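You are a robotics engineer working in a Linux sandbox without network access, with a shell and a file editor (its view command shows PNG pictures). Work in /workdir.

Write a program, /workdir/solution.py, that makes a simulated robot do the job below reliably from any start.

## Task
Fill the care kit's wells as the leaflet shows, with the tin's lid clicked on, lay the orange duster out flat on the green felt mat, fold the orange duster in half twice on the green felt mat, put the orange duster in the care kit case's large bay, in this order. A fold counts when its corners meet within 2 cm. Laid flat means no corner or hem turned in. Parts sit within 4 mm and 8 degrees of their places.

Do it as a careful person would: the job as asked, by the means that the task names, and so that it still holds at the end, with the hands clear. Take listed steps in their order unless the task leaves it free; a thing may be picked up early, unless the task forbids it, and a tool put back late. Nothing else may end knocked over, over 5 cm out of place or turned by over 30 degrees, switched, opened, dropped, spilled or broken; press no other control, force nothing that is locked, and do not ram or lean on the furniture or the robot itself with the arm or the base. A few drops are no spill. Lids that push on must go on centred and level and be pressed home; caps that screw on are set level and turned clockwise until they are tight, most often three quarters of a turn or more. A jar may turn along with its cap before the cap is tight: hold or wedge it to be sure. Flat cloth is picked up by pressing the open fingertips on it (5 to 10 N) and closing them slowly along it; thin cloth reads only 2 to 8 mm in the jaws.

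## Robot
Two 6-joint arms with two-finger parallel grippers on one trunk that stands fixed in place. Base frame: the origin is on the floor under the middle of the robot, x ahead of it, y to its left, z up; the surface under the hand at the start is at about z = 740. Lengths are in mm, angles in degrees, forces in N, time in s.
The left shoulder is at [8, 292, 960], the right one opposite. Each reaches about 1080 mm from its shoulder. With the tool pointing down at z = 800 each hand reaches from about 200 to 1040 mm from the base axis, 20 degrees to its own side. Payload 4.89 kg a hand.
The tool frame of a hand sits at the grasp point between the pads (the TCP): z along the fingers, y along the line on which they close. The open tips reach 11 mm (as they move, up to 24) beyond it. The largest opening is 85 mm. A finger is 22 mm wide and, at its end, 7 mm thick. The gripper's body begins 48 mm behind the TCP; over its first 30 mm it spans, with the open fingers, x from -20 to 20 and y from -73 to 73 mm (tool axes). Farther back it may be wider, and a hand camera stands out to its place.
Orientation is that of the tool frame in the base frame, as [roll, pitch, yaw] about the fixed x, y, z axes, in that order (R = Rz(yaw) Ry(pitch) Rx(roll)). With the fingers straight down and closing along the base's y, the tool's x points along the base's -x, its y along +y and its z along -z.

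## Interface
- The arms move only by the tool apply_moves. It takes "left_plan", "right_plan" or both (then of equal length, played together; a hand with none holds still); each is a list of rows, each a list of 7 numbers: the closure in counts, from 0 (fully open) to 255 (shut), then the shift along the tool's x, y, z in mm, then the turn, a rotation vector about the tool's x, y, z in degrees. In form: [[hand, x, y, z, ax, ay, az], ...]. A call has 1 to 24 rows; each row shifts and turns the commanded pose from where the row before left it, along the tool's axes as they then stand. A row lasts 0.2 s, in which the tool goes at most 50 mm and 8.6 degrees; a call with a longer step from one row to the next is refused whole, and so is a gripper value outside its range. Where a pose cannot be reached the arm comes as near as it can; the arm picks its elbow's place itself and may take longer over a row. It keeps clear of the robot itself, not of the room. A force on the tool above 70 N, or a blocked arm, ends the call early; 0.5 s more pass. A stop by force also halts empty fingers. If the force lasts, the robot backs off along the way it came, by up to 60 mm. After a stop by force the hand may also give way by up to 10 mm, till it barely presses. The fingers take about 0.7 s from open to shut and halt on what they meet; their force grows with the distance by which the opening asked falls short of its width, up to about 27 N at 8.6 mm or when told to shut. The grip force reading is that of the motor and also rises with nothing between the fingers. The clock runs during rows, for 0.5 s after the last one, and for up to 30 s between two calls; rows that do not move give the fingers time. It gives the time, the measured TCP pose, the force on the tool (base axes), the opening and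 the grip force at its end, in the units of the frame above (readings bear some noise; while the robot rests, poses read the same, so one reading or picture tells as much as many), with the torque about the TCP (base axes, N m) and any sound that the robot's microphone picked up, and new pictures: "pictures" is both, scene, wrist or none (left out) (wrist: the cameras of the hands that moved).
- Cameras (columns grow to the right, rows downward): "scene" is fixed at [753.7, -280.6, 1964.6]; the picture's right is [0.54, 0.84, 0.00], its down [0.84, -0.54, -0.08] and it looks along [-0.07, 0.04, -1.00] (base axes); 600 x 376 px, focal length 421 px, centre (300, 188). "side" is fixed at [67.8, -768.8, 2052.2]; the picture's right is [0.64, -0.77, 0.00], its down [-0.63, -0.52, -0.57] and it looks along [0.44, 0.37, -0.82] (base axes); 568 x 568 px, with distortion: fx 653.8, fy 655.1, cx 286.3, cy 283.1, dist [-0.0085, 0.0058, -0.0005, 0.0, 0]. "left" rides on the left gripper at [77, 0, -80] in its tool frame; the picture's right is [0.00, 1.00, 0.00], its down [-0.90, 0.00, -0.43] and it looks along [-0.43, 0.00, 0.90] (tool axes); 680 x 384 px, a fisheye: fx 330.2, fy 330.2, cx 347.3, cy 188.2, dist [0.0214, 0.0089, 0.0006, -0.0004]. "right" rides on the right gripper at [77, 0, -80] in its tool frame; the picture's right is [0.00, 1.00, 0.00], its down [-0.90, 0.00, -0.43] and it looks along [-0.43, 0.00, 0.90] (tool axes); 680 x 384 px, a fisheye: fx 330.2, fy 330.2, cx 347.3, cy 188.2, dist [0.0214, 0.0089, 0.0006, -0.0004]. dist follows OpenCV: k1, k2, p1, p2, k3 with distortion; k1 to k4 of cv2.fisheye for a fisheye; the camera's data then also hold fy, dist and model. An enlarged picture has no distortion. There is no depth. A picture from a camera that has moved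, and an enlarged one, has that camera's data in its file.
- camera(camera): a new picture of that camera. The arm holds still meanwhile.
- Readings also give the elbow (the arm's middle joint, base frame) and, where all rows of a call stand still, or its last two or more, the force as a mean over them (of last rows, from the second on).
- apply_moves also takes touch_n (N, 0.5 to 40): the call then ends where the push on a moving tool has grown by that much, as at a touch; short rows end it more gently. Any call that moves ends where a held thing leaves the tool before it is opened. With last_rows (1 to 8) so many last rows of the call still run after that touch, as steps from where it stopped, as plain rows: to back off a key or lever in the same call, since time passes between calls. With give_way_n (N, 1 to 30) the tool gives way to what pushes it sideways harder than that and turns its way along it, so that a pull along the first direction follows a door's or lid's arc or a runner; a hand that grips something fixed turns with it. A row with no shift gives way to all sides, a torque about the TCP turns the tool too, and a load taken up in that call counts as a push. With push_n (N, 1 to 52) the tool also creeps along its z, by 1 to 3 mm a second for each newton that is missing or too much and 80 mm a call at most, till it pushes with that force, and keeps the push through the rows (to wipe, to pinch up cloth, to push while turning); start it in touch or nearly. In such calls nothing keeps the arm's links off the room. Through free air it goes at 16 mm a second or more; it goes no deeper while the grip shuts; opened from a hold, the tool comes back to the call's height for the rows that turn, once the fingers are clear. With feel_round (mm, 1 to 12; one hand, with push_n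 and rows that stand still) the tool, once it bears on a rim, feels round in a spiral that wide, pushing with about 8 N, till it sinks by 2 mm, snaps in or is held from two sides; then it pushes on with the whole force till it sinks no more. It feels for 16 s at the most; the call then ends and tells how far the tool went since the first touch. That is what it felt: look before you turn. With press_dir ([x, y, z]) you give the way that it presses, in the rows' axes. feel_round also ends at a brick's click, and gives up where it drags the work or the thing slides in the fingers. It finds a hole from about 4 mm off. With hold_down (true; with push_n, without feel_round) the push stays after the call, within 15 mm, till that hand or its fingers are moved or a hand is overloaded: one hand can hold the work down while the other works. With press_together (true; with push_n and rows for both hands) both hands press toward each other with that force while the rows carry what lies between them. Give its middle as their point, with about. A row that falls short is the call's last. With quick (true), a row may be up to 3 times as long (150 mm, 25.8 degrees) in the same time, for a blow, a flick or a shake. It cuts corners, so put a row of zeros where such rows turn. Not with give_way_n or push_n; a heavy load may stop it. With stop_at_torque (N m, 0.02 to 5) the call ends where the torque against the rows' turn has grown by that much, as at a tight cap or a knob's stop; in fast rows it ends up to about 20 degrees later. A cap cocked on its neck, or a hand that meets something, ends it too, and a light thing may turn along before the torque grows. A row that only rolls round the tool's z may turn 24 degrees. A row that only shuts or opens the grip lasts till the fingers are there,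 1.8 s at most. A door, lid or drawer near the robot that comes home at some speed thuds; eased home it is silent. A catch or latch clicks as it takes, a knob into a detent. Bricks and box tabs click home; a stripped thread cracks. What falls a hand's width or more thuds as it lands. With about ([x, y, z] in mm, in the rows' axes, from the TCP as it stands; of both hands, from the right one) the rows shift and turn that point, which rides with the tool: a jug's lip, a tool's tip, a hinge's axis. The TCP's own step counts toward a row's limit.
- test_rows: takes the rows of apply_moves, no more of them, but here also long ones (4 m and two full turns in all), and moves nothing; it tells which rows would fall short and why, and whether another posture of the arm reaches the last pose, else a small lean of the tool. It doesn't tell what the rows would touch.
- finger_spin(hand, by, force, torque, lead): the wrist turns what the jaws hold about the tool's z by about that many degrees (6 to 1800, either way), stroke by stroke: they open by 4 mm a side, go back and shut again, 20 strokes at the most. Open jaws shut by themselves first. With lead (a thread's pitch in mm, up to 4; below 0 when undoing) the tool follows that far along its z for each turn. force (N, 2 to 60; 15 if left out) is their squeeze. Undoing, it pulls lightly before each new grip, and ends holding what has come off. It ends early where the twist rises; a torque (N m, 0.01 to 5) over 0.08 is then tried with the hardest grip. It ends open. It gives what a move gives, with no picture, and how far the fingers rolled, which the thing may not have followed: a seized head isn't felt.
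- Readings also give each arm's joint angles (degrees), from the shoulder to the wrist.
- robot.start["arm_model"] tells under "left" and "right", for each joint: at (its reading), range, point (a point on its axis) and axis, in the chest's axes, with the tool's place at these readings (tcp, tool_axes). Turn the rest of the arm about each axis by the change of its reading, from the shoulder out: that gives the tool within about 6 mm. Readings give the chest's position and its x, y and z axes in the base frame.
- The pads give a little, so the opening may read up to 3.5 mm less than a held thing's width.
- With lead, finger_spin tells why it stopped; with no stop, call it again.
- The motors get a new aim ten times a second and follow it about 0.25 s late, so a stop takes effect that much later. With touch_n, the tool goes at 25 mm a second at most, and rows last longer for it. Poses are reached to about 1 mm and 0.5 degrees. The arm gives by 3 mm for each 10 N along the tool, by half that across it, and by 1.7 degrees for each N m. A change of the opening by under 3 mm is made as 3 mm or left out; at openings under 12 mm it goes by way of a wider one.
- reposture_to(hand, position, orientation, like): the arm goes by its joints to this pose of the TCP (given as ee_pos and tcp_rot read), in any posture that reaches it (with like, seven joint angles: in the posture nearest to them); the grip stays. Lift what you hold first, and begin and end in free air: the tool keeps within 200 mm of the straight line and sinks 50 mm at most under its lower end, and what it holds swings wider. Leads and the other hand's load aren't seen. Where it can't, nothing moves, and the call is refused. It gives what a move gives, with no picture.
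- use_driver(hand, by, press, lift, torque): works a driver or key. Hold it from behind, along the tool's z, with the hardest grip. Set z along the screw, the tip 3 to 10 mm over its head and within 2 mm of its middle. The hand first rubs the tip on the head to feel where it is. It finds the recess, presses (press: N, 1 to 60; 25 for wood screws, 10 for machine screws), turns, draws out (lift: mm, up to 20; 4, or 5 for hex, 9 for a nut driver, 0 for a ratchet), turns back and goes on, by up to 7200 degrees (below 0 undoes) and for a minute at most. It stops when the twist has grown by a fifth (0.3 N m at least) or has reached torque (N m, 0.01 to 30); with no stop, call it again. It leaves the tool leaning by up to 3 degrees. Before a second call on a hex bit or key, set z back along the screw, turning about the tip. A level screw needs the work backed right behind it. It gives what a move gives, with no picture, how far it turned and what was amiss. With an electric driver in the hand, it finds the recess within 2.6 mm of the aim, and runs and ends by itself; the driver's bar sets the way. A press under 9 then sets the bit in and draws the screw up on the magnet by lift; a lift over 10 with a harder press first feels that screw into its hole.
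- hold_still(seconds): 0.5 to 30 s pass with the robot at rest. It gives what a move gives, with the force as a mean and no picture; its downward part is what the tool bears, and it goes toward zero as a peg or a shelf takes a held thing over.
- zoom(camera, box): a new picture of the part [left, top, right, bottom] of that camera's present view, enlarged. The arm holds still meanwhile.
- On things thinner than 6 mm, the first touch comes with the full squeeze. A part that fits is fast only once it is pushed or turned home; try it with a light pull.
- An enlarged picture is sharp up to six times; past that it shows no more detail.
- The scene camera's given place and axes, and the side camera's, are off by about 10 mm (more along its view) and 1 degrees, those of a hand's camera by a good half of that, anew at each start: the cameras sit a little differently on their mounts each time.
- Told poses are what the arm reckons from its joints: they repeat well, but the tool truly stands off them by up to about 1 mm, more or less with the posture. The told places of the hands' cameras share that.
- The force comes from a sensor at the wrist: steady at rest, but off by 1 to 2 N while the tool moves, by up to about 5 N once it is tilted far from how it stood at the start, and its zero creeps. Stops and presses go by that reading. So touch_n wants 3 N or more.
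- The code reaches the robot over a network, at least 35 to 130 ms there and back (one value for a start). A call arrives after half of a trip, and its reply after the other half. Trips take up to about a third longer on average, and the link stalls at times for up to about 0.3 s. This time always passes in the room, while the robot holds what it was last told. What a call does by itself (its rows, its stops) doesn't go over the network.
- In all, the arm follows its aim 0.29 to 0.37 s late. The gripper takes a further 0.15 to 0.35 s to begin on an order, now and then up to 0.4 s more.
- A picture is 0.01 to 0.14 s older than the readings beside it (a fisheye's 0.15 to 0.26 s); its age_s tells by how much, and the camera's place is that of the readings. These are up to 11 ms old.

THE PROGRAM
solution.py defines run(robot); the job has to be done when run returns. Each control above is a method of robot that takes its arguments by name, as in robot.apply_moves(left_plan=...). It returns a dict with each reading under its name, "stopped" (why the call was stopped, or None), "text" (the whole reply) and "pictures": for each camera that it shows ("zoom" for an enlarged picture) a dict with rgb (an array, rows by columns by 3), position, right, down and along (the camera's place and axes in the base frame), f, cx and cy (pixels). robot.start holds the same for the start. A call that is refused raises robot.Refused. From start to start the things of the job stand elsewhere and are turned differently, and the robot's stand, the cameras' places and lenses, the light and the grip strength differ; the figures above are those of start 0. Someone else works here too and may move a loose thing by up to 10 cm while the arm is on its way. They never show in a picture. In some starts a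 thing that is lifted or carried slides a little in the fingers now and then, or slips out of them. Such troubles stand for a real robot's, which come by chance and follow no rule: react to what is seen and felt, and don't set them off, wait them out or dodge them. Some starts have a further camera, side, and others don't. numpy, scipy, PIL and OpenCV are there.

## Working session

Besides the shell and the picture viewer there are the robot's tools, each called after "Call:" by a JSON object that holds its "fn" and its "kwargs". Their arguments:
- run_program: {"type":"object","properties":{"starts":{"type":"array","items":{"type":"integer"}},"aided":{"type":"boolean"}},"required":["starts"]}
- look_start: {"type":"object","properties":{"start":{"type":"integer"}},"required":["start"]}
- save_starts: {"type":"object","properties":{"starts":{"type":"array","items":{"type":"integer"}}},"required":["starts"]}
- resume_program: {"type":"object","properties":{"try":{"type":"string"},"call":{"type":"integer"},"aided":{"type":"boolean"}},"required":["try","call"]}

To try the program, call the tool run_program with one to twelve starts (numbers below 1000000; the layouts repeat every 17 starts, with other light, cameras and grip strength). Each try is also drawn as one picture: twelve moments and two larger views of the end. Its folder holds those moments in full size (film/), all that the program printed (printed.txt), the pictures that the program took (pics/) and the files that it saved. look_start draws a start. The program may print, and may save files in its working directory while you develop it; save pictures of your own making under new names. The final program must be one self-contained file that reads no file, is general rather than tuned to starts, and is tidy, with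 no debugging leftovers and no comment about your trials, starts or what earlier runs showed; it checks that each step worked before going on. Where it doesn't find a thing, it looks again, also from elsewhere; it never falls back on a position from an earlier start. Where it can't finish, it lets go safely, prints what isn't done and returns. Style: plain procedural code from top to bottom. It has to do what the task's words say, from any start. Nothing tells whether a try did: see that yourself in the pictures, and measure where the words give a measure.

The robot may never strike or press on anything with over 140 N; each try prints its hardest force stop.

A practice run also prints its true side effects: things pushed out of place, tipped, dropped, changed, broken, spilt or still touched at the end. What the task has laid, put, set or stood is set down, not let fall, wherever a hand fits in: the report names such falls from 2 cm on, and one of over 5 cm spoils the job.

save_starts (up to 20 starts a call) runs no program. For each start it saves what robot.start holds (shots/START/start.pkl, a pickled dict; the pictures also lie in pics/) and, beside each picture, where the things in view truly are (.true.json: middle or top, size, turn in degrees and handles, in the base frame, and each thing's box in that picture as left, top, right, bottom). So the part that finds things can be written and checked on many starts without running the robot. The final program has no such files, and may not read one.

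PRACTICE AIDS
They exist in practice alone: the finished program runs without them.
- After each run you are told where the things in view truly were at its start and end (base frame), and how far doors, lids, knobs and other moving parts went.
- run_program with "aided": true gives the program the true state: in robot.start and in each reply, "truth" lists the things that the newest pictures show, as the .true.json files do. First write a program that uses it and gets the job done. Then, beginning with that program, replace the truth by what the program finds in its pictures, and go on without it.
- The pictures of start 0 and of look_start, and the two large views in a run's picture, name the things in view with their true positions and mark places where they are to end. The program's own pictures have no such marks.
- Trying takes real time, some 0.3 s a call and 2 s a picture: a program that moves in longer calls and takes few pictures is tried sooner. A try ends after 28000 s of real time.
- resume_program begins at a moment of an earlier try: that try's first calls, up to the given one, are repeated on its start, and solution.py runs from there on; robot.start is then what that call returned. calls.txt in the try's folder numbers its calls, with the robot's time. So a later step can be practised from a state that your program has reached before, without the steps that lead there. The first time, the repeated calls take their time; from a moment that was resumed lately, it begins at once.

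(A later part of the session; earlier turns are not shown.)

Call:
{"fn": "run_program", "kwargs": {"starts": [17,24,9,4], "aided": true}}

```text
start 17: the program ran to its end; ended at 308 s after 192 calls; force stops 0; side effects: none; picture: runs/013_start17/film.png
truly, at the start (base frame, mm): care kit case middle [669.0, -566.0, 753.0], turned -158.0 degrees; beeswax tin middle [591.0, 77.0, 755.0], turned -142.0 degrees; buffing brush middle [717.0, 266.0, 755.0], turned 78.0 degrees; leather oil bottle middle [770.0, 163.0, 778.0], turned 174.0 degrees; leather dye bottle middle [726.0, 36.0, 774.0], turned 170.0 degrees; wool dauber middle [523.0, 41.0, 766.0], turned -99.0 degrees; edge slicker middle [587.0, 217.0, 754.0], turned 8.0 degrees; suede eraser middle [699.0, 135.0, 757.0], turned -40.0 degrees; beeswax tin lid middle [600.0, 360.0, 744.0], turned -20.0 degrees; orange duster middle [583.0, -67.0, 758.0], its own corners [[502.0, 25.0, 749.0], [565.0, -71.0, 744.0], [556.0, -124.0, 743.0], [638.0, 13.0, 742.0]], 27% lying open; green felt mat top [720.0, -180.0, 742.0], turned -90.0 degrees; care kit case's large bay top [698.0, -638.0, 746.0], turned -158.0 degrees; kit leaflet middle [909.0, 240.0, 873.0], turned -90.0 degrees
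truly, at the end (base frame, mm): care kit case middle [669.0, -566.0, 753.0], turned -158.0 degrees; beeswax tin middle [672.0, -431.0, 761.0], turned -153.0 degrees; buffing brush middle [585.0, -456.0, 761.0], turned 21.0 degrees; leather oil bottle middle [770.0, 163.0, 778.0], turned 174.0 degrees; leather dye bottle middle [726.0, 36.0, 774.0], turned 170.0 degrees; wool dauber middle [523.0, 41.0, 766.0], turned -99.0 degrees; edge slicker middle [587.0, 217.0, 754.0], turned 8.0 degrees; suede eraser middle [699.0, 135.0, 757.0], turned -40.0 degrees; beeswax tin lid middle [672.0, -431.0, 775.0], turned -23.0 degrees; orange duster middle [765.0, -236.0, 755.0], its own corners [[687.0, -186.0, 757.0], [618.0, -231.0, 743.0], [742.0, -279.0, 743.0], [837.0, -174.0, 750.0]], 29% lying open; green felt mat top [720.0, -180.0, 742.0], turned -90.0 degrees; care kit case's large bay top [698.0, -638.0, 746.0], turned -158.0 degrees; kit leaflet middle [909.0, 240.0, 873.0], turned -90.0 degrees

start 24: the program ran to its end; ended at 568 s after 347 calls; force stops 0; side effects: none; picture: runs/013_start24/film.png
truly, at the start (base frame, mm): care kit case middle [873.0, -459.0, 753.0], turned -56.0 degrees; beeswax tin middle [855.0, 333.0, 755.0], turned -39.0 degrees; buffing brush middle [642.0, 441.0, 755.0], turned 74.0 degrees; leather oil bottle middle [829.0, 223.0, 778.0], turned 40.0 degrees; leather dye bottle middle [736.0, 230.0, 774.0], turned 35.0 degrees; wool dauber middle [752.0, 136.0, 766.0], turned 29.0 degrees; edge slicker middle [736.0, 422.0, 754.0], turned -33.0 degrees; suede eraser middle [686.0, 307.0, 757.0], turned -82.0 degrees; beeswax tin lid middle [842.0, 144.0, 744.0], turned 59.0 degrees; orange duster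 middle [746.0, 65.0, 762.0], its own corners [[712.0, 165.0, 746.0], [741.0, 62.0, 742.0], [703.0, -4.0, 743.0], [739.0, 162.0, 789.0]], 25% lying open; green felt mat top [820.0, -80.0, 742.0], turned -90.0 degrees; care kit case's large bay top [938.0, -415.0, 746.0], turned -56.0 degrees
truly, at the end (base frame, mm): care kit case middle [873.0, -458.0, 753.0], turned -57.0 degrees; beeswax tin middle [741.0, -484.0, 761.0], turned -125.0 degrees; buffing brush middle [782.0, -564.0, 761.0], turned -56.0 degrees; leather oil bottle middle [790.0, -435.0, 784.0], turned -39.0 degrees; leather dye bottle middle [827.0, -465.0, 780.0], turned -44.0 degrees; wool dauber middle [877.0, -535.0, 772.0], turned -58.0 degrees; edge slicker middle [818.0, -535.0, 760.0], turned -56.0 degrees; suede eraser middle [849.0, -495.0, 767.0], turned -57.0 degrees; beeswax tin lid middle [741.0, -484.0, 774.0], turned -113.0 degrees; orange duster middle [936.0, -120.0, 759.0], its own corners [[912.0, -52.0, 747.0], [880.0, -116.0, 745.0], [883.0, -178.0, 755.0], [941.0, -34.0, 749.0]], 20% lying open; green felt mat top [820.0, -80.0, 742.0], turned -90.0 degrees; care kit case's large bay top [938.0, -415.0, 746.0], turned -57.0 degrees; kit leaflet middle [1009.0, 340.0, 873.0], turned -90.0 degrees

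start 9: the program crashed; ended at 66 s after 41 calls; force stops 0; side effects: none; picture: runs/013_start9/film.png
truly, at the start (base frame, mm): care kit case middle [757.0, -596.0, 753.0], turned -136.0 degrees; beeswax tin middle [572.0, -174.0, 756.0], turned -82.0 degrees; buffing brush middle [662.0, 173.0, 755.0], turned 81.0 degrees; leather oil bottle middle [737.0, 93.0, 778.0], turned -51.0 degrees; leather dye bottle middle [824.0, 54.0, 774.0], turned -14.0 degrees; wool dauber middle [607.0, 263.0, 766.0], turned 44.0 degrees; edge slicker middle [765.0, 205.0, 754.0], turned 86.0 degrees; suede eraser middle [658.0, 50.0, 757.0], turned 78.0 degrees; beeswax tin lid middle [558.0, -42.0, 744.0], turned 123.0 degrees; orange duster middle [641.0, -1.0, 763.0], its own corners [[570.0, 26.0, 756.0], [635.0, -31.0, 745.0], [628.0, -104.0, 744.0], [667.0, 73.0, 741.0]], 21% lying open; green felt mat top [770.0, -180.0, 742.0], turned -90.0 degrees; care kit case's large bay top [811.0, -652.0, 746.0], turned -136.0 degrees
truly, at the end (base frame, mm): care kit case middle [757.0, -596.0, 753.0], turned -136.0 degrees; beeswax tin middle [572.0, -174.0, 756.0], turned -82.0 degrees; buffing brush middle [662.0, 173.0, 755.0], turned 81.0 degrees; leather oil bottle middle [737.0, 93.0, 778.0], turned -51.0 degrees; leather dye bottle middle [824.0, 54.0, 774.0], turned -14.0 degrees; wool dauber middle [607.0, 263.0, 766.0], turned 44.0 degrees; edge slicker middle [765.0, 205.0, 754.0], turned 86.0 degrees; suede eraser middle [658.0, 50.0, 757.0], turned 78.0 degrees; beeswax tin lid middle [558.0, -42.0, 744.0], turned 123.0 degrees; orange duster middle [641.0, -1.0, 763.0], its own corners [[570.0, 26.0, 756.0], [635.0, -31.0,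 745.0], [628.0, -104.0, 744.0], [667.0, 73.0, 741.0]], 21% lying open; green felt mat top [770.0, -180.0, 742.0], turned -90.0 degrees; care kit case's large bay top [811.0, -652.0, 746.0], turned -136.0 degrees; kit leaflet middle [959.0, 240.0, 873.0], turned -90.0 degrees
Traceback (most recent call last):
  File "solution.py", line 1053, in run
    park('right'); survey(); move_duster_aside(); park('right'); survey(); topview('moved')
                             ~~~~~~~~~~~~~~~~~^^
  File "solution.py", line 979, in move_duster_aside
    note("heap pinch", spot - W["mat"], pinch("right", spot, yaws[0], 50))
                       ^^^^
UnboundLocalError: cannot access local variable 'spot' where it is not associated with a value

start 4: the program ran to its end; ended at 361 s after 206 calls; force stops 0; side effects: none; picture: runs/013_start4/film.png
truly, at the start (base frame, mm): care kit case middle [861.0, -544.0, 754.0], turned -34.0 degrees; beeswax tin middle [845.0, 374.0, 755.0], turned 59.0 degrees; buffing brush middle [828.0, 99.0, 755.0], turned 3.0 degrees; leather oil bottle middle [765.0, 154.0, 778.0], turned 20.0 degrees; leather dye bottle middle [876.0, 154.0, 774.0], turned 122.0 degrees; wool dauber middle [672.0, 220.0, 766.0], turned 26.0 degrees; edge slicker middle [881.0, 244.0, 754.0], turned 7.0 degrees; suede eraser middle [745.0, 81.0, 757.0], turned -107.0 degrees; beeswax tin lid middle [759.0, 12.0, 746.0], turned -176.0 degrees; orange duster middle [750.0, -48.0, 762.0], its own corners [[671.0, -22.0, 752.0], [739.0, -65.0, 743.0], [728.0, -96.0, 743.0], [782.0, 31.0, 749.0]], 21% lying open; green felt mat top [870.0, -180.0, 742.0], turned -90.0 degrees; care kit case's large bay top [905.0, -479.0, 748.0],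 turned -34.0 degrees
truly, at the end (base frame, mm): care kit case middle [860.0, -544.0, 754.0], turned -34.0 degrees; beeswax tin middle [746.0, -616.0, 761.0], turned -1.0 degrees; buffing brush middle [828.0, 99.0, 755.0], turned 3.0 degrees; leather oil bottle middle [765.0, 154.0, 778.0], turned 20.0 degrees; leather dye bottle middle [876.0, 154.0, 774.0], turned 122.0 degrees; wool dauber middle [672.0, 220.0, 766.0], turned 26.0 degrees; edge slicker middle [881.0, 244.0, 754.0], turned 7.0 degrees; suede eraser middle [745.0, 81.0, 757.0], turned -107.0 degrees; beeswax tin lid middle [975.0, -164.0, 754.0], turned -150.0 degrees; orange duster middle [946.0, -206.0, 757.0], its own corners [[906.0, -153.0, 763.0], [833.0, -221.0, 743.0], [914.0, -275.0, 743.0], [991.0, -151.0, 773.0]], 23% lying open; green felt mat top [870.0, -180.0, 742.0], turned -90.0 degrees; care kit case's large bay top [904.0, -479.0, 748.0], turned -34.0 degrees; kit leaflet middle [1052.0, 235.0, 873.0], turned -94.0 degrees
```

```bash
cd /workdir; grep -v survey runs/013_start24/log.txt | cut -c1-230 | grep -v '^[a-z]' | head -70; echo; grep -v survey runs/013_start17/log.txt | cut -c1-200| grep -v '^[a-z]' | tail -14; grep -A22 pressed runs/013_start24/log.txt | cut -c1-200 | head -30
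```

```text
[67/44 #28] case 0.81 [ 873.5 -459.5  740.   303.8] [873.0, -459.0, 753.0] -56.0 |  | gap 85.1 85.1 F [ 0.1 -0.5 -0.2] T [0.06, 0.04, -0.01]
[143/76 #44] heap pinch [-96. 148.   8.] 4.5 |  | gap 85.1 4.5 F [0.3 0.1 7.4] T [0.05, 0.04, 0.03]
[245/109 #62] inspect tin 0.44 [856.5 332.1 740. ] |  | gap 85.1 50.4 F [-0.2 -0.1  0.3] T [0.01, -0.03, 0.0] | true [855.0, 333.0, 755.0] -39.0 0
[254/115 #66] picked tin 36.19 [-0.1 -0.1 -0.2] |  | gap 48.3 50.4 F [-0.4 -0.1  0.1] T [-0.02, -0.04, -0.02]
[267/124 #70] set down tin [ 0.7 -0.   0. ] | stopped in row 9 (left hand): the force on the too | gap 48.3 50.4 F [-0.1 -0.3 -0.1] T [0.0, 0.01, -0.01]
[281/132 #76] inspect tin 0.33 [685.2  39.4 742. ] |  | gap 66.4 85.1 F [-0.5 -0.3  0.2] T [0.04, -0.07, 0.01] | true [685.0, 40.0, 757.0] -43.0 0
[289/139 #80] picked tin 80.37 [ 0.1  0.4 -0. ] |  | gap 66.4 48.8 F [-0.5 -0.4  2.9] T [0.02, -0.02, 0.02]
[301/146 #84] hover tin 0.65 [-1.1  1.3  1. ] |  | gap 66.4 48.8 F [-0.5 -0.4 -0.1] T [0.03, -0.07, 0.01] | true [739.0, -485.0, 794.0] -125.0 0
[304/149 #86] above tin [ 0.1 -0.5 14.5] |  | gap 66.4 48.8 F [-0.5 -0.4 -0.6] T [0.04, -0.06, 0.01]
[307/152 #87] lowered tin (0, 0) [ 0.1 -0.6 -1.2] | stopped in row 10 (right hand): the force on the t | gap 66.4 48.8 F [-0.4 -0.4  0.5] T [0.04, -0.06, 0.0]
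[314/156 #91] filled tin True 0.87 0.43 [-0.8 -0.5  0. ] |  | gap 66.4 85.1 F [-0.3 -0.5  0. ] T [0.05, -0.04, -0.01] | true [739.0, -484.0, 761.0] -125.0 0
[320/159 #93] inspect lid 0.22 [842.7 142.9 740. ] |  | gap 85.1 85.1 F [-0.1 -0.3  0. ] T [0.03, 0.02, 0.0] | true [842.0, 144.0, 744.0] 59.0 0
[330/166 #97] picked lid 14.54 [ 0.2  0.4 -0.1] |  | gap 52.5 85.1 F [-0.3 -0.6 -0.1] T [0.07, -0.01, -0.01]
[347/174 #101] set down lid [-0.   0.1 -0.3] | stopped in row 9 (left hand): the force on the too | gap 52.5 85.1 F [-0.6 -0.4  0.3] T [0.03, -0.06, 0.01]
[361/183 #107] inspect lid 0.33 [686.1  39.  742. ] |  | gap 69.6 85.1 F [-0.4 -0.4 -0.5] T [0.02, -0.05, 0.02] | true [686.0, 40.0, 746.0] -31.0 0
[369/190 #111] picked lid 72.3 [0.  0.4 0.5] |  | gap 69.6 52.5 F [-0.5 -0.4  0. ] T [0.03, -0.05, 0.0]
[388/196 #115] hover lid 0.73 [ 0.2  0.5 -0.4] |  | gap 69.6 52.5 F [-0.3 -0.6 -0.2] T [0.07, -0.04, 0.0] | true [740.0, -484.0, 804.0] -113.0 1
[394/199 #117] above lid [ 0.4 -0.4 11.1] |  | gap 69.6 52.5 F [-0.2 -0.7  0.2] T [0.08, -0.03, 0.02]
[400/202 #118] lowered lid (0, 0) [ 0.9  0.2 -0.5] | stopped in row 8 (right hand): the force on the to | gap 69.6 52.5 F [-0.8 -0.3  1.4] T [0.01, -0.01, 0.01]
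[407/204 #119] pressed 25 clock: 203.8
[418/208 #123] filled lid True 0.86 0.36 [ 1.2 -0.5  0. ] |  | gap 69.6 85.1 F [-0.3  0.  -0.2] T [-0.02, -0.02, 0.0] | true [742.0, -484.0, 774.0] -113.0 0
[424/212 #125] inspect brush 0.65 [643.2 440.7 740. ] |  | gap 85.1 85.1 F [-0.2 -0.6  0.1] T [0.06, -0.01, -0.02] | true [642.0, 441.0, 755.0] 74.0 0
[432/218 #129] picked brush 22.24 [ 0.  -0.1 -0.5] |  | gap 30.7 85.1 F [-0.7 -0.1  0. ] T [0.01, -0.08, 0.0]
[451/227 #133] set down brush [ 0.5 -0.2  0.2] | stopped in row 9 (left hand): the force on the too | gap 30.7 85.1 F [-0.2 -0.2 -0.3] T [0.02, -0.02, 0.01]
[465/237 #139] inspect brush 0.57 [686.2  39.  742. ] |  | gap 48.8 85.1 F [-0.7 -0.1 -0.2] T [-0.01, -0.1, 0.0] | true [686.0, 40.0, 757.0] 0.0 0
[472/243 #143] picked brush 69.05 [-0.6  0.1 -0.6] |  | gap 48.8 30.7 F [ 0.1 -0.3  0.2] T [0.0, 0.04, -0.01]
[488/250 #147] hover brush 0.67 [ 0.3 -0.4 -0.3] |  | gap 48.8 30.7 F [-0.1 -0.3 -0.5] T [0.02, 0.0, 0.01] | true [785.0, -563.0, 797.0] -56.0 0
[492/253 #149] above brush [-0.7  0.2 17.4] |  | gap 48.8 30.7 F [-0.6 -0.5 -0.9] T [0.04, -0.05, 0.01]
[498/256 #150] lowered brush (0, 0) [-0.2  0.1 -0.7] | stopped in row 12 (right hand): the force on the t | gap 48.8 30.7 F [-0.5 -0.5  0.3] T [0.05, -0.05, 0.02]
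[506/260 #154] filled brush True 0.83 0.77 [ 0. -1.  0.] |  | gap 48.8 85.1 F [-0.3 -0.4 -0.8] T [0.02, -0.02, -0.01] | true [784.0, -564.0, 761.0] -56.0 0
[510/263 #156] inspect slicker 0.65 [736.9 419.8 740. ] |  | gap 84.8 85.1 F [-0.8 -0.3 -0.2] T [0.01, -0.09, 0.01] | true [736.0, 422.0, 754.0] -33.0 0
[518/270 #160] picked slicker 72.37 [ 0.1  0.  -0.1] |  | gap 22.1 85.1 F [-0.6 -0.5 -0.2] T [0.06, -0.08, 0.01]
[533/278 #164] set down slicker [-1.6 -1.   0.1] | stopped in row 8 (left hand): the force on the too | gap 22.1 85.1 F [-0.6 -0.4 -0.2] T [0.04, -0.04, -0.01]
[547/287 #170] inspect slicker 0.41 [682.6  38.9 742. ] |  | gap 40.0 85.1 F [-0.6 -0.4  0.1] T [0.04, -0.1, -0.01] | true [682.0, 39.0, 756.0] -1.0 0
[555/294 #174] picked slicker 74.62 [ 0.6  0.4 -0.2] |  | gap 40.0 22.1 F [-0.3 -0.3  0.2] T [0.03, -0.01, 0.01]
[568/301 #178] hover slicker 0.4 [-2.   1.1  3.1] |  | gap 40.0 22.1 F [-0.7 -0.5 -0.8] T [0.02, -0.08, 0.0] | true [820.0, -535.0, 796.0] -56.0 0
[573/303 #180] above slicker [-0.7 -0.1 17.6] |  | gap 40.0 22.1 F [-0.7 -0.1 -0.3] T [-0.02, -0.1, 0.03]
[577/305 #181] lowered slicker (0, 0) [-0.3 -0.6  9.8] | stopped in row 7 (right hand): the force on the to | gap 40.0 22.1 F [-0.9  0.3  0.7] T [-0.07, -0.06, 0.0]
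[582/308 #183] above slicker [ 0.3 -0.1 17.8] |  | gap 40.0 22.1 F [-0.7 -0.3 -1.1] T [0.03, -0.08, -0.01]
[588/311 #184] lowered slicker (1.3, 0) [-0.3 -0.3 -4.1] |  | gap 40.0 22.1 F [-0.3 -0.7  1.5] T [0.02, -0.07, 0.02]
[595/315 #188] filled slicker True 0.6 -0.12 [-2.2  2.   0. ] |  | gap 40.0 85.1 F [-0.5 -0.6 -0.7] T [0.06, -0.06, 0.01] | true [819.0, -536.0, 760.0] -57.0 0
[599/317 #190] inspect eraser 0.9 [687.5 306.3 740. ] |  | gap 85.1 85.1 F [-0.2 -0.3 -0.3] T [0.02, 0.0, -0.01] | true [686.0, 307.0, 757.0] -82.0 0
[608/324 #194] picked eraser 29.51 [ 0.  -0.   0.7] |  | gap 17.3 85.1 F [-0.2 -0.5 -0.1] T [0.05, 0.01, 0.0]
[621/332 #198] set down eraser [-1.5  0.4 -0.1] | stopped in row 9 (left hand): the force on the too | gap 17.3 85.1 F [-0.6 -0.5  0. ] T [0.04, -0.06, -0.01]
[633/341 #204] inspect eraser 0.91 [683.1  40.2 742. ] |  | gap 35.2 85.1 F [-0.4 -0.4  0.2] T [0.04, -0.05, -0.01] | true [683.0, 41.0, 759.0] -90.0 0
[643/348 #208] picked eraser 74.9 [ 0.  -0.6 -0.3] |  | gap 35.2 17.3 F [-0.4 -0.6  0.5] T [0.05, -0.05, 0.0]
[657/355 #212] hover eraser 0.59 [-1.  -1.7 -1.6] |  | gap 35.2 17.3 F [-0.5 -0.7 -0.6] T [0.07, -0.08, 0.02] | true [852.0, -501.0, 805.0] -57.0 0
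[660/357 #214] above eraser [ 0.2  0.2 17.7] |  | gap 35.2 17.3 F [-0.8 -0.3  0. ] T [0.01, -0.09, 0.02]
[663/360 #215] lowered eraser (0, 0) [0.2 0.2 9.4] | stopped in row 8 (right hand): the force on the to | gap 35.2 17.3 F [-0.4 -0.7  1. ] T [0.06, -0.03, 0.02]
[666/362 #217] above eraser [-0.1  0.4 17.8] |  | gap 35.2 17.3 F [-0.3 -0.4 -0.6] T [0.03, -0.03, 0.0]
[669/364 #218] lowered eraser (1.3, 0) [0.3 0.9 8.5] | stopped in row 9 (right hand): the force on the to | gap 35.2 17.3 F [-0.3 -0.3 -0.5] T [0.05, -0.11, 0.0]
[672/366 #220] above eraser [ 0.3  0.1 17.5] |  | gap 35.2 17.3 F [-0.5 -0.5 -0.3] T [0.05, -0.06, 0.0]
[675/368 #221] lowered eraser (-1.3, 0) [0.1 0.1 9.4] | stopped in row 8 (right hand): the force on the to | gap 35.2 17.3 F [-0.7  0.1  1. ] T [-0.06, -0.06, 0.02]
[678/371 #223] above eraser [-0.3 -0.2 17.8] |  | gap 35.2 17.3 F [-0.8 -0.5 -0.6] T [0.04, -0.11, -0.01]
[680/373 #224] lowered eraser (0, 1.3) [-0.1  0.3  9.4] | stopped in row 8 (right hand): the force on the to | gap 35.2 17.3 F [-0.6  0.   0.7] T [-0.02, -0.05, 0.02]
[683/375 #226] above eraser [ 0.9  0.2 17.8] |  | gap 35.2 17.3 F [-0.7 -0.1 -0.3] T [-0.03, -0.07, 0.01]
[688/377 #227] lowered eraser (0, -1.3) [0.1 0.9 9.4] | stopped in row 8 (right hand): the force on the to | gap 35.2 17.3 F [-0.6 -0.3  1. ] T [0.02, -0.04, 0.01]
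[692/380 #229] above eraser [-0.2  0.  17.5] |  | gap 35.2 17.3 F [-0.7 -0.2 -0.6] T [0.01, -0.08, 0.02]
[695/382 #230] lowered eraser (1.3, 1.3) [0.4 0.3 8.5] | stopped in row 8 (right hand): the force on the to | gap 35.2 17.3 F [ 0.2  0.3 -0.1] T [-0.03, -0.05, 0.01]
[699/384 #232] above eraser [-0.5 -0.1 18.3] |  | gap 35.2 17.3 F [-0.8 -0.5 -0.9] T [0.04, -0.07, -0.02]
[702/386 #233] lowered eraser (-1.3, 1.3) [-0.6  0.2  9.4] | stopped in row 7 (right hand): the force on the to | gap 35.2 17.3 F [-0.4 -0.3  0.6] T [0.0, -0.07, 0.03]
[706/388 #235] above eraser [ 0.4 -0.1 17.8] |  | gap 35.2 17.3 F [-0.6 -0.2 -0.3] T [0.01, -0.08, 0.0]
[709/390 #236] lowered eraser (-1.3, -1.3) [-0.2 -0.4  9.5] | stopped in row 8 (right hand): the force on the to | gap 35.2 17.3 F [-0.8 -0.3  0.8] T [0.01, -0.12, 0.01]
[712/393 #238] above eraser [-0.1  0.3 17.8] |  | gap 35.2 17.3 F [-0.8  0.  -1. ] T [-0.01, -0.11, 0.0]
[715/395 #239] lowered eraser (1.3, -1.3) [ 0.2 -0.   9.5] | stopped in row 7 (right hand): the force on the to | gap 35.2 17.3 F [-0.4 -0.1  1.1] T [-0.02, -0.09, -0.01]
[723/399 #243] filled eraser False 0.61 0.85 [4.  2.5 0. ] |  | gap 35.2 85.1 F [-0.4 -0.3 -0.3] T [0.03, -0.05, -0.02] | true [852.0, -502.0, 777.0] -56.0 4
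[731/404 #246] inspect dauber 0.47 [752.4 135.7 740. ] |  | gap 35.2 85.1 F [-0.8 -0.3  0.1] T [0.03, -0.09, 0.02] | true [752.0, 136.0, 766.0] 29.0 0
[743/412 #250] picked dauber 30.25 [ 0.6  0.  -0.5] |  | gap 35.2 20.0 F [-0.6 -0.1  0.2] T [0.0, -0.08, -0.01]
[760/419 #254] hover dauber 0.71 [0.5 1.4 2. ] |  | gap 35.2 20.0 F [-0.6 -0.2 -0.3] T [-0.02, -0.08, 0.02] | true [876.0, -537.0, 811.0] -58.0 1
[764/422 #256] above dauber [ 0.6 -0.4 17.3] |  | gap 35.2 20.0 F [-0.8 -0.5  0.2] T [0.05, -0.09, 0.02]

[520/272 #161] missed slicker |  | gap 50.4 44.0 F [  0.1 -19.4  -1.8] T [3.02, 0.02, -0.09]
[525/275 #164] inspect slicker 0.31 [587.8 217.7 740. ] |  | gap 51.2 84.4 F [ -0.1 -20.5  -3. ] T [2.87, -0.02, -0.11] | true [587.0, 217.0, 754.0] 8.0 0
[530/278 #166] missed slicker |  | gap 50.4 44.0 F [  0.4 -19.5  -2.2] T [3.04, 0.0, -0.13]
[536/281 #169] inspect slicker 0.34 [587.8 217.6 740. ] |  | gap 51.2 84.4 F [ -0.4 -20.2  -3.6] T [2.86, -0.02, -0.12] | true [587.0, 217.0, 754.0] 8.0 0
[541/284 #171] missed slicker |  | gap 50.4 44.4 F [ -0.4 -19.3  -2.5] T [3.02, -0.06, -0.1]
[547/286 #174] inspect slicker 0.35 [587.7 217.8 740. ] |  | gap 51.2 84.4 F [  0.  -20.2  -4.4] T [2.8, -0.08, -0.1] | true [587.0, 217.0, 754.0] 8.0 0
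[554/290 #176] missed slicker |  | gap 50.4 44.4 F [  1.  -19.2  -3.7] T [2.97, 0.18, -0.1]
[561/292 #179] inspect slicker 0.33 [587.6 218.  740. ] |  | gap 51.2 84.4 F [  0.  -20.4  -4.5] T [2.92, -0.03, -0.08] | true [587.0, 217.0, 754.0] 8.0 0
[567/296 #181] missed slicker |  | gap 50.4 44.4 F [  0.5 -19.2  -3.7] T [2.97, 0.13, -0.11]
[573/298 #184] inspect slicker 0.34 [587.7 218.  740. ] |  | gap 51.6 84.4 F [  0.5 -20.4  -4.6] T [2.91, 0.02, -0.13] | true [587.0, 217.0, 754.0] 8.0 0
[579/301 #186] missed slicker |  | gap 50.4 44.0 F [  0.7 -19.   -4.1] T [2.97, 0.1, -0.1]
[585/304 #189] inspect slicker 0.35 [587.6 217.6 740. ] |  | gap 52.0 84.4 F [ -0.3 -19.5  -7.1] T [2.78, -0.02, -0.11] | true [587.0, 217.0, 754.0] 8.0 0
[590/307 #191] missed slicker |  | gap 50.0 44.4 F [  0.1 -18.6  -5.7] T [2.92, 0.08, -0.1]
UNFINISHED the slicker can't be picked up
[407/204 #119] pressed 25 clock: 203.8
left_ee_pos: [638.9, 339.4, 960.6]
left_tcp_rot: [-179.9, 0.0, -179.9]
left_ft_force: [0.3, -0.2, 0.9]
left_mean force: [0.43, -0.14, 0.73]
left_torque: [0.02, 0.07, 0.0]
left_finger_gap: 69.6
left_grip_force: 0.1
left_joint angles: [-5.3, 15.7, 0.0, 99.5, 115.1, 89.9, -5.2]
left_elbow: [175.1, 424.1, 1369.1]
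right_ee_pos: [741.4, -483.9, 786.9]
right_tcp_rot: [179.9, 0.2, 123.5]
right_ft_force: [-6.9, 0.4, 25.1]
right_mean force: [-5.49, 0.54, 19.5]
right_torque: [0.01, 0.07, 0.05]
right_finger_gap: 52.5
right_grip_force: 28.8
right_joint angles: [-16.6, 40.3, 0.0, 90.6, 131.0, 90.0, 39.8]
right_elbow: [325.1, -492.1, 1283.9]
right joints allow a turn about the tool's z of: [130.0, -210.0]
chest position: [-0.7, 0.5, 960.0]
chest axes: [[1.0, 0.0, 0.0008], [0.0, 1.0, -0.0004], [-0.0008, 0.0004, 1.0]]
heard: snap |  | gap 69.6 52.5 F [-6.9  0.4 25.1] T [0.01, 0.07, 0.05]
```

```bash
cd /workdir/dev; ls; wc -l p*.py; cat build.sh; cat p1_motion.py p2_camera.py
```

```text
__pycache__
basic.py
build.sh
cal11.pkl
cal12.pkl
cal13.pkl
cal14.pkl
cal17.pkl
cal2.pkl
cal24.pkl
cal3.pkl
cal4.pkl
cal5.pkl
cal8.pkl
cal9.pkl
dbg.py
lg
mont.py
off.py
p1_motion.py
p2_camera.py
p3_mat.py
p4_parts.py
p5_kit.py
p6_cloth.py
rows.py
x1.py
x2.py
x3.py
x4.py
x5.py
x6.py
x7.py
x8.py
x9.py
xc.py
  204 p1_motion.py
  119 p2_camera.py
  152 p3_mat.py
  173 p4_parts.py
  302 p5_kit.py
   34 p6_cloth.py
  984 total
#!/bin/bash
# usage: build.sh main.py [more]  -> solution.py with debug helpers
cd /workdir/dev
cat p[0-9]*.py dbg.py "$@" > ../solution.py
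python3 -m py_compile ../solution.py
import itertools

import cv2
import numpy as np
from scipy import ndimage
from scipy.optimize import least_squares
from scipy.spatial.transform import Rotation

HANDS = ("left", "right")
UP = np.array([0.0, 0.0, 1.0])
ARM_LENGTH, WRIST_ASIDE, WRIST_AHEAD, TOOL_LENGTH = 817.0, 134.0, 100.0, 242.0
W = {}  # what the program knows: the robot, its last reply, the commanded poses, the things found


class Unfinished(Exception):
    """A step that can't be done."""


# ---------------------------------------------------------------- geometry

def vec(*values):
    return np.array(values, float)


def at_height(point, z):
    return vec(point[0], point[1], z)


def unit(v):
    return v / max(np.linalg.norm(v), 1e-9)


def heading(angle):
    return vec(np.cos(np.radians(angle)), np.sin(np.radians(angle)), 0)


def bearing(v):
    return float(np.degrees(np.arctan2(v[1], v[0])))


def wrap(angle, period=360.0):
    return (angle + period / 2) % period - period / 2


def spin(axis, angle):
    return Rotation.from_rotvec(np.radians(angle) * np.asarray(axis, float)).as_matrix()


def down(yaw, pitch=0.0):
    """Tool axes: fingers down, closing across the heading yaw, tips swung toward it by pitch."""
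    return spin(UP, yaw) @ np.diag([-1.0, 1.0, -1.0]) @ spin((0, 1, 0), -pitch)


def angle_between(a, b):
    return float(np.degrees(Rotation.from_matrix(a.T @ b).magnitude()))


# ---------------------------------------------------------------- arms

def other(hand):
    return HANDS[hand == "left"]


def pose(hand):
    reply = W["reply"]
    rot = Rotation.from_euler("xyz", reply[hand + "_tcp_rot"], degrees=True)
    return np.array(reply[hand + "_ee_pos"], float), rot.as_matrix()


def gap(hand):
    return W["reply"][hand + "_finger_gap"]


def force(hand):
    return np.array(W["reply"][hand + "_ft_force"], float)


def joints(hand):
    return np.array(W["reply"][hand + "_joint angles"], float)


def counts(opening):
    return float(np.interp(opening, [0, 4, 18.5, 32.4, 45.2, 58.4, 72.4, 85], [255, 241, 200, 160, 120, 80, 40, 0]))


def tip_length(opening):
    """How far the fingertips reach beyond the TCP at this opening."""
    return float(np.interp(opening, [18, 32, 45, 58, 72, 85], [24, 23.1, 21.5, 19, 15.2, 10.6]))


def azimuth(hand, wrist):
    """Heading of the arm's plane when its wrist is at this place."""
    out = wrist - W["base"][hand]
    aside = np.degrees(np.arcsin(min(1.0, WRIST_ASIDE / np.hypot(out[0], out[1]))))
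    return bearing(out) + (aside if hand == "left" else -aside)


def slack(hand, point, axes):
    """By how many mm the arm could stretch farther than this pose needs."""
    wrist = point - TOOL_LENGTH * axes[:, 2]
    ahead = heading(azimuth(hand, wrist))
    out = wrist - WRIST_AHEAD * unit(np.cross(axes[:, 2], np.cross(UP, ahead))) - W["base"][hand]
    return ARM_LENGTH - np.hypot(out @ ahead, out[2])


def reaching(hand, point, yaw, pitch=0.0):
    """Tool axes for this yaw and pitch, leant outward as far as the arm needs to get there."""
    across = np.cross(heading(azimuth(hand, point)), UP)
    for lean in np.arange(0, 61, 1.0):
        axes = spin(across, lean) @ down(yaw, pitch)
        if slack(hand, point, axes) > 14:
            break
    return axes


def lean_of(axes):
    return float(np.degrees(np.arccos(np.clip(-axes[2, 2], -1, 1))))


def yaw_and_lean(hand, point, axes):
    """Splits tool axes into a yaw within the wrist's range and a lean (rotation vector)."""
    lean = unit(np.cross(-UP, axes[:, 2])) * lean_of(axes)
    level = Rotation.from_rotvec(-lean, degrees=True).as_matrix() @ axes
    middle = azimuth(hand, point - TOOL_LENGTH * axes[:, 2])
    return middle + wrap(bearing(-level[:, 0]) - middle), lean


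def yaw_of(hand):
    return yaw_and_lean(hand, *W["aim"][hand])[0]


def begin(robot):
    W.update(robot=robot, reply=robot.start, mount={}, gain={}, case=np.zeros(4), filled=[], parts={})
    chest = np.array(robot.start["chest position"], float)
    W["base"] = {hand: chest + robot.start["arm_model"][hand]["point"][0] for hand in HANDS}
    W["aim"] = {hand: pose(hand) for hand in HANDS}
    W["grip"] = {hand: 0.0 if gap(hand) > 30 else 255.0 for hand in HANDS}


def play(paths, **options):
    """Sends each hand through its list of poses, one row apiece. Returns why it stopped, or None."""
    length = len(next(iter(paths.values())))
    for first in range(0, length, 24):
        plans = {}
        for hand, path in paths.items():
            rows = []
            for point, axes in path[first:first + 24]:
                was_point, was_axes = W["aim"][hand]
                turn = Rotation.from_matrix(was_axes.T @ axes).as_rotvec(degrees=True)
                rows.append([W["grip"][hand], *(was_axes.T @ (point - was_point)).tolist(), *turn.tolist()])
                W["aim"][hand] = (point, axes)
            plans[hand + "_plan"] = rows
        W["reply"] = W["robot"].apply_moves(**plans, **options)
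        stopped = W["reply"]["stopped"]
        for hand in paths:
            (point, axes), (aim_point, aim_axes) = pose(hand), W["aim"][hand]
            if stopped or "push_n" in options or "give_way_n" in options:
                W["aim"][hand] = (point, axes)
            elif np.linalg.norm(point - aim_point) > 6 or angle_between(axes, aim_axes) > 3:
                W["aim"][hand] = (point, axes)
                stopped = "fell short"
        if stopped:
            return stopped
    return None


def glide(ways, step=48.0, turn=8.3, rest=0, **options):
    """Moves the hands together through their waypoints, in rows of at most step mm and turn degrees."""
    paths = {hand: [] for hand in ways}
    last = {hand: W["aim"][hand] for hand in ways}
    for leg in range(len(next(iter(ways.values())))):
        legs, rows = {}, 1
        for hand in ways:
            (p0, r0), (p1, r1) = last[hand], ways[hand][leg]
            (yaw0, lean0), (yaw1, lean1) = yaw_and_lean(hand, p0, r0), yaw_and_lean(hand, p1, r1)
            legs[hand] = (p0, p1 - p0, yaw0, yaw1 - yaw0, lean0, lean1 - lean0)
            swing = np.linalg.norm(lean1 - lean0)
            tilted = np.sin(np.radians(max(np.linalg.norm(lean0), np.linalg.norm(lean1))))
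            swing = np.hypot(swing, abs(yaw1 - yaw0) + swing * tilted)
            rows = max(rows, int(np.ceil(max(np.linalg.norm(p1 - p0) / step, swing / turn))))
            last[hand] = (p1, r1)
        for hand, (point, travel, yaw, roll, lean, swing) in legs.items():
            for share in np.arange(1, rows + 1) / rows:
                leaning = Rotation.from_rotvec(lean + share * swing, degrees=True).as_matrix()
                paths[hand].append((point + share * travel, leaning @ down(yaw + share * roll)))
    return play({hand: paths[hand] + [last[hand]] * rest for hand in ways}, **options)


def move(hand, point, axes=None, **options):
    return glide({hand: [(np.array(point, float), W["aim"][hand][1] if axes is None else axes)]}, **options)


def shift(hand, by, **options):
    return move(hand, W["aim"][hand][0] + by, **options)


def go(hand, point, yaw=None, pitch=0.0, **options):
    return move(hand, point, reaching(hand, point, yaw_of(hand) if yaw is None else yaw, pitch), **options)


def set_jaws(hand, opening, rows=1):
    W["grip"][hand] = counts(opening)
    play({hand: [W["aim"][hand]] * rows})
    return gap(hand)


# ---------------------------------------------------------------- cameras

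CAMERA_PLACE = vec(77, 0, -80)
CAMERA_AXES = np.array([[0, -0.903, -0.43], [1, 0, 0], [0, -0.43, 0.903]])


def take(camera, box=None):
    """A new picture, or an enlarged part of the camera's view."""
    if box is None:
        picture = W["robot"].camera(camera=camera)["pictures"][camera]
    else:
        picture = W["robot"].zoom(camera=camera, box=[int(round(side)) for side in box])["pictures"]["zoom"]
    return dict(picture, camera=camera, gap=gap(camera) if camera in HANDS else None)


def frame(picture, mount=None):
    """The camera's place and axes (as columns), corrected by what is known of its mount."""
    if mount is None:
        mount = W["mount"].get(picture["camera"], np.zeros(6))
    axes = np.column_stack([picture["right"], picture["down"], picture["along"]])
    return picture["position"] + axes @ mount[:3], axes @ Rotation.from_rotvec(mount[3:], degrees=True).as_matrix()


def lens(picture, radius):
    """Distorted radius for a ray's angle off the axis (fisheye) or its tangent (other lenses)."""
    k = picture.get("dist")
    if k is None:
        return radius
    r2 = radius * radius
    if picture["model"] == "fisheye":
        return radius * (1 + r2 * (k[0] + r2 * (k[1] + r2 * (k[2] + r2 * k[3]))))
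    return radius * (1 + r2 * (k[0] + r2 * (k[1] + r2 * k[4])))


def project(picture, points, mount=None):
    """Pixel positions of points given in the base frame."""
    place, axes = frame(picture, mount)
    local = (np.asarray(points, float) - place) @ axes
    across = np.maximum(np.hypot(local[..., 0], local[..., 1]), 1e-9)
    if picture.get("model") == "fisheye":
        radius = np.arctan2(across, local[..., 2])
    else:
        radius = np.minimum(across / np.maximum(local[..., 2], 1e-3), 3.0)
    scale = lens(picture, radius) / across
    return np.stack([picture["cx"] + picture["f"] * scale * local[..., 0],
                     picture["cy"] + picture.get("fy", picture["f"]) * scale * local[..., 1]], -1)


def rays(picture, pixels):
    """The camera's place and the unit directions in which it sees these pixels."""
    place, axes = frame(picture)
    pixels = np.asarray(pixels, float)
    x = (pixels[..., 0] - picture["cx"]) / picture["f"]
    y = (pixels[..., 1] - picture["cy"]) / picture.get("fy", picture["f"])
    seen = np.maximum(np.hypot(x, y), 1e-9)
    radius = seen.copy()
    for _ in range(6):
        radius = radius * seen / lens(picture, radius)
    angle = radius if picture.get("model") == "fisheye" else np.arctan(radius)
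    local = np.stack([np.sin(angle) * x / seen, np.sin(angle) * y / seen, np.cos(angle)], -1)
    return place, local @ axes.T


def on_level(picture, pixels, z):
    place, directions = rays(picture, pixels)
    return place + directions * ((z - place[2]) / np.minimum(directions[..., 2:], -1e-3))


def grid(centre, half, cell):
    """Level points around the centre; rows run along x and columns along y."""
    half = np.broadcast_to(half, 2)
    x, y = (np.arange(-h, h + cell / 2, cell) for h in half)
    return np.stack(np.broadcast_arrays(centre[0] + x[:, None], centre[1] + y[None, :], centre[2]), -1)


def sample(image, pixels):
    """The image's values at any array of pixel positions."""
    flat = pixels.reshape(-1, 2).astype(np.float32)
    table = np.vstack([flat, np.zeros((-len(flat) % 256, 2), np.float32)]).reshape(-1, 256, 2)
    values = cv2.remap(image, table, None, cv2.INTER_LINEAR, borderMode=cv2.BORDER_REPLICATE)
    return values.reshape(-1, *image.shape[2:])[:len(flat)].reshape(*pixels.shape[:-1], *image.shape[2:])


def in_view(picture, pixels):
    """Which pixels lie in the picture and clear of the hand's own fingers."""
    rows, columns = picture["rgb"].shape[:2]
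    u, v = pixels[..., 0], pixels[..., 1]
    inside = (u > 2) & (u < columns - 3) & (v > 2) & (v < rows - 3)
    return inside & (sample(fingers(picture), pixels) == 0)


def fingers(picture):
    if "fingers" not in picture:
        plain = picture.get("model") != "fisheye"
        picture["fingers"] = np.zeros(picture["rgb"].shape[:2], np.uint8) if plain else finger_mask(picture)
    return picture["fingers"]


def finger_mask(picture):
    """The part of a hand's picture that its fingers and the lens's rim may cover."""
    rows, columns = picture["rgb"].shape[:2]
    mask = np.zeros((rows, columns), np.uint8)
    place, axes = frame(picture, np.zeros(6))
    tool = axes @ CAMERA_AXES.T
    tcp = place - tool @ CAMERA_PLACE
    inner, tip = picture["gap"] / 2, tip_length(picture["gap"])
    for side in (-1, 1):
        for (y0, y1), (z0, z1), x in (((inner, inner + 8), (tip, tip - 40), 11),
                                      ((inner + 6, inner + 14), (tip - 18, tip - 45), 11),
                                      ((inner + 4, max(inner + 32, 55)), (tip - 44, -70), 19)):
            block = [(a, side * b, c) for a in (-x, x) for b in (y0, y1) for c in (z0, z1)]
            outline = cv2.convexHull(project(picture, tcp + np.array(block) @ tool.T).astype(np.int32))
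            cv2.fillConvexPoly(mask, outline, 255)
    mask[rows - 8:] = 255
    v, u = np.mgrid[:rows, :columns]
    mask[np.hypot(u - picture["cx"], v - picture["cy"]) > 1.08 * picture["f"]] = 255
    return cv2.dilate(mask, np.ones((7, 7) if picture["camera"] in W["mount"] else (41, 41), np.uint8))
```

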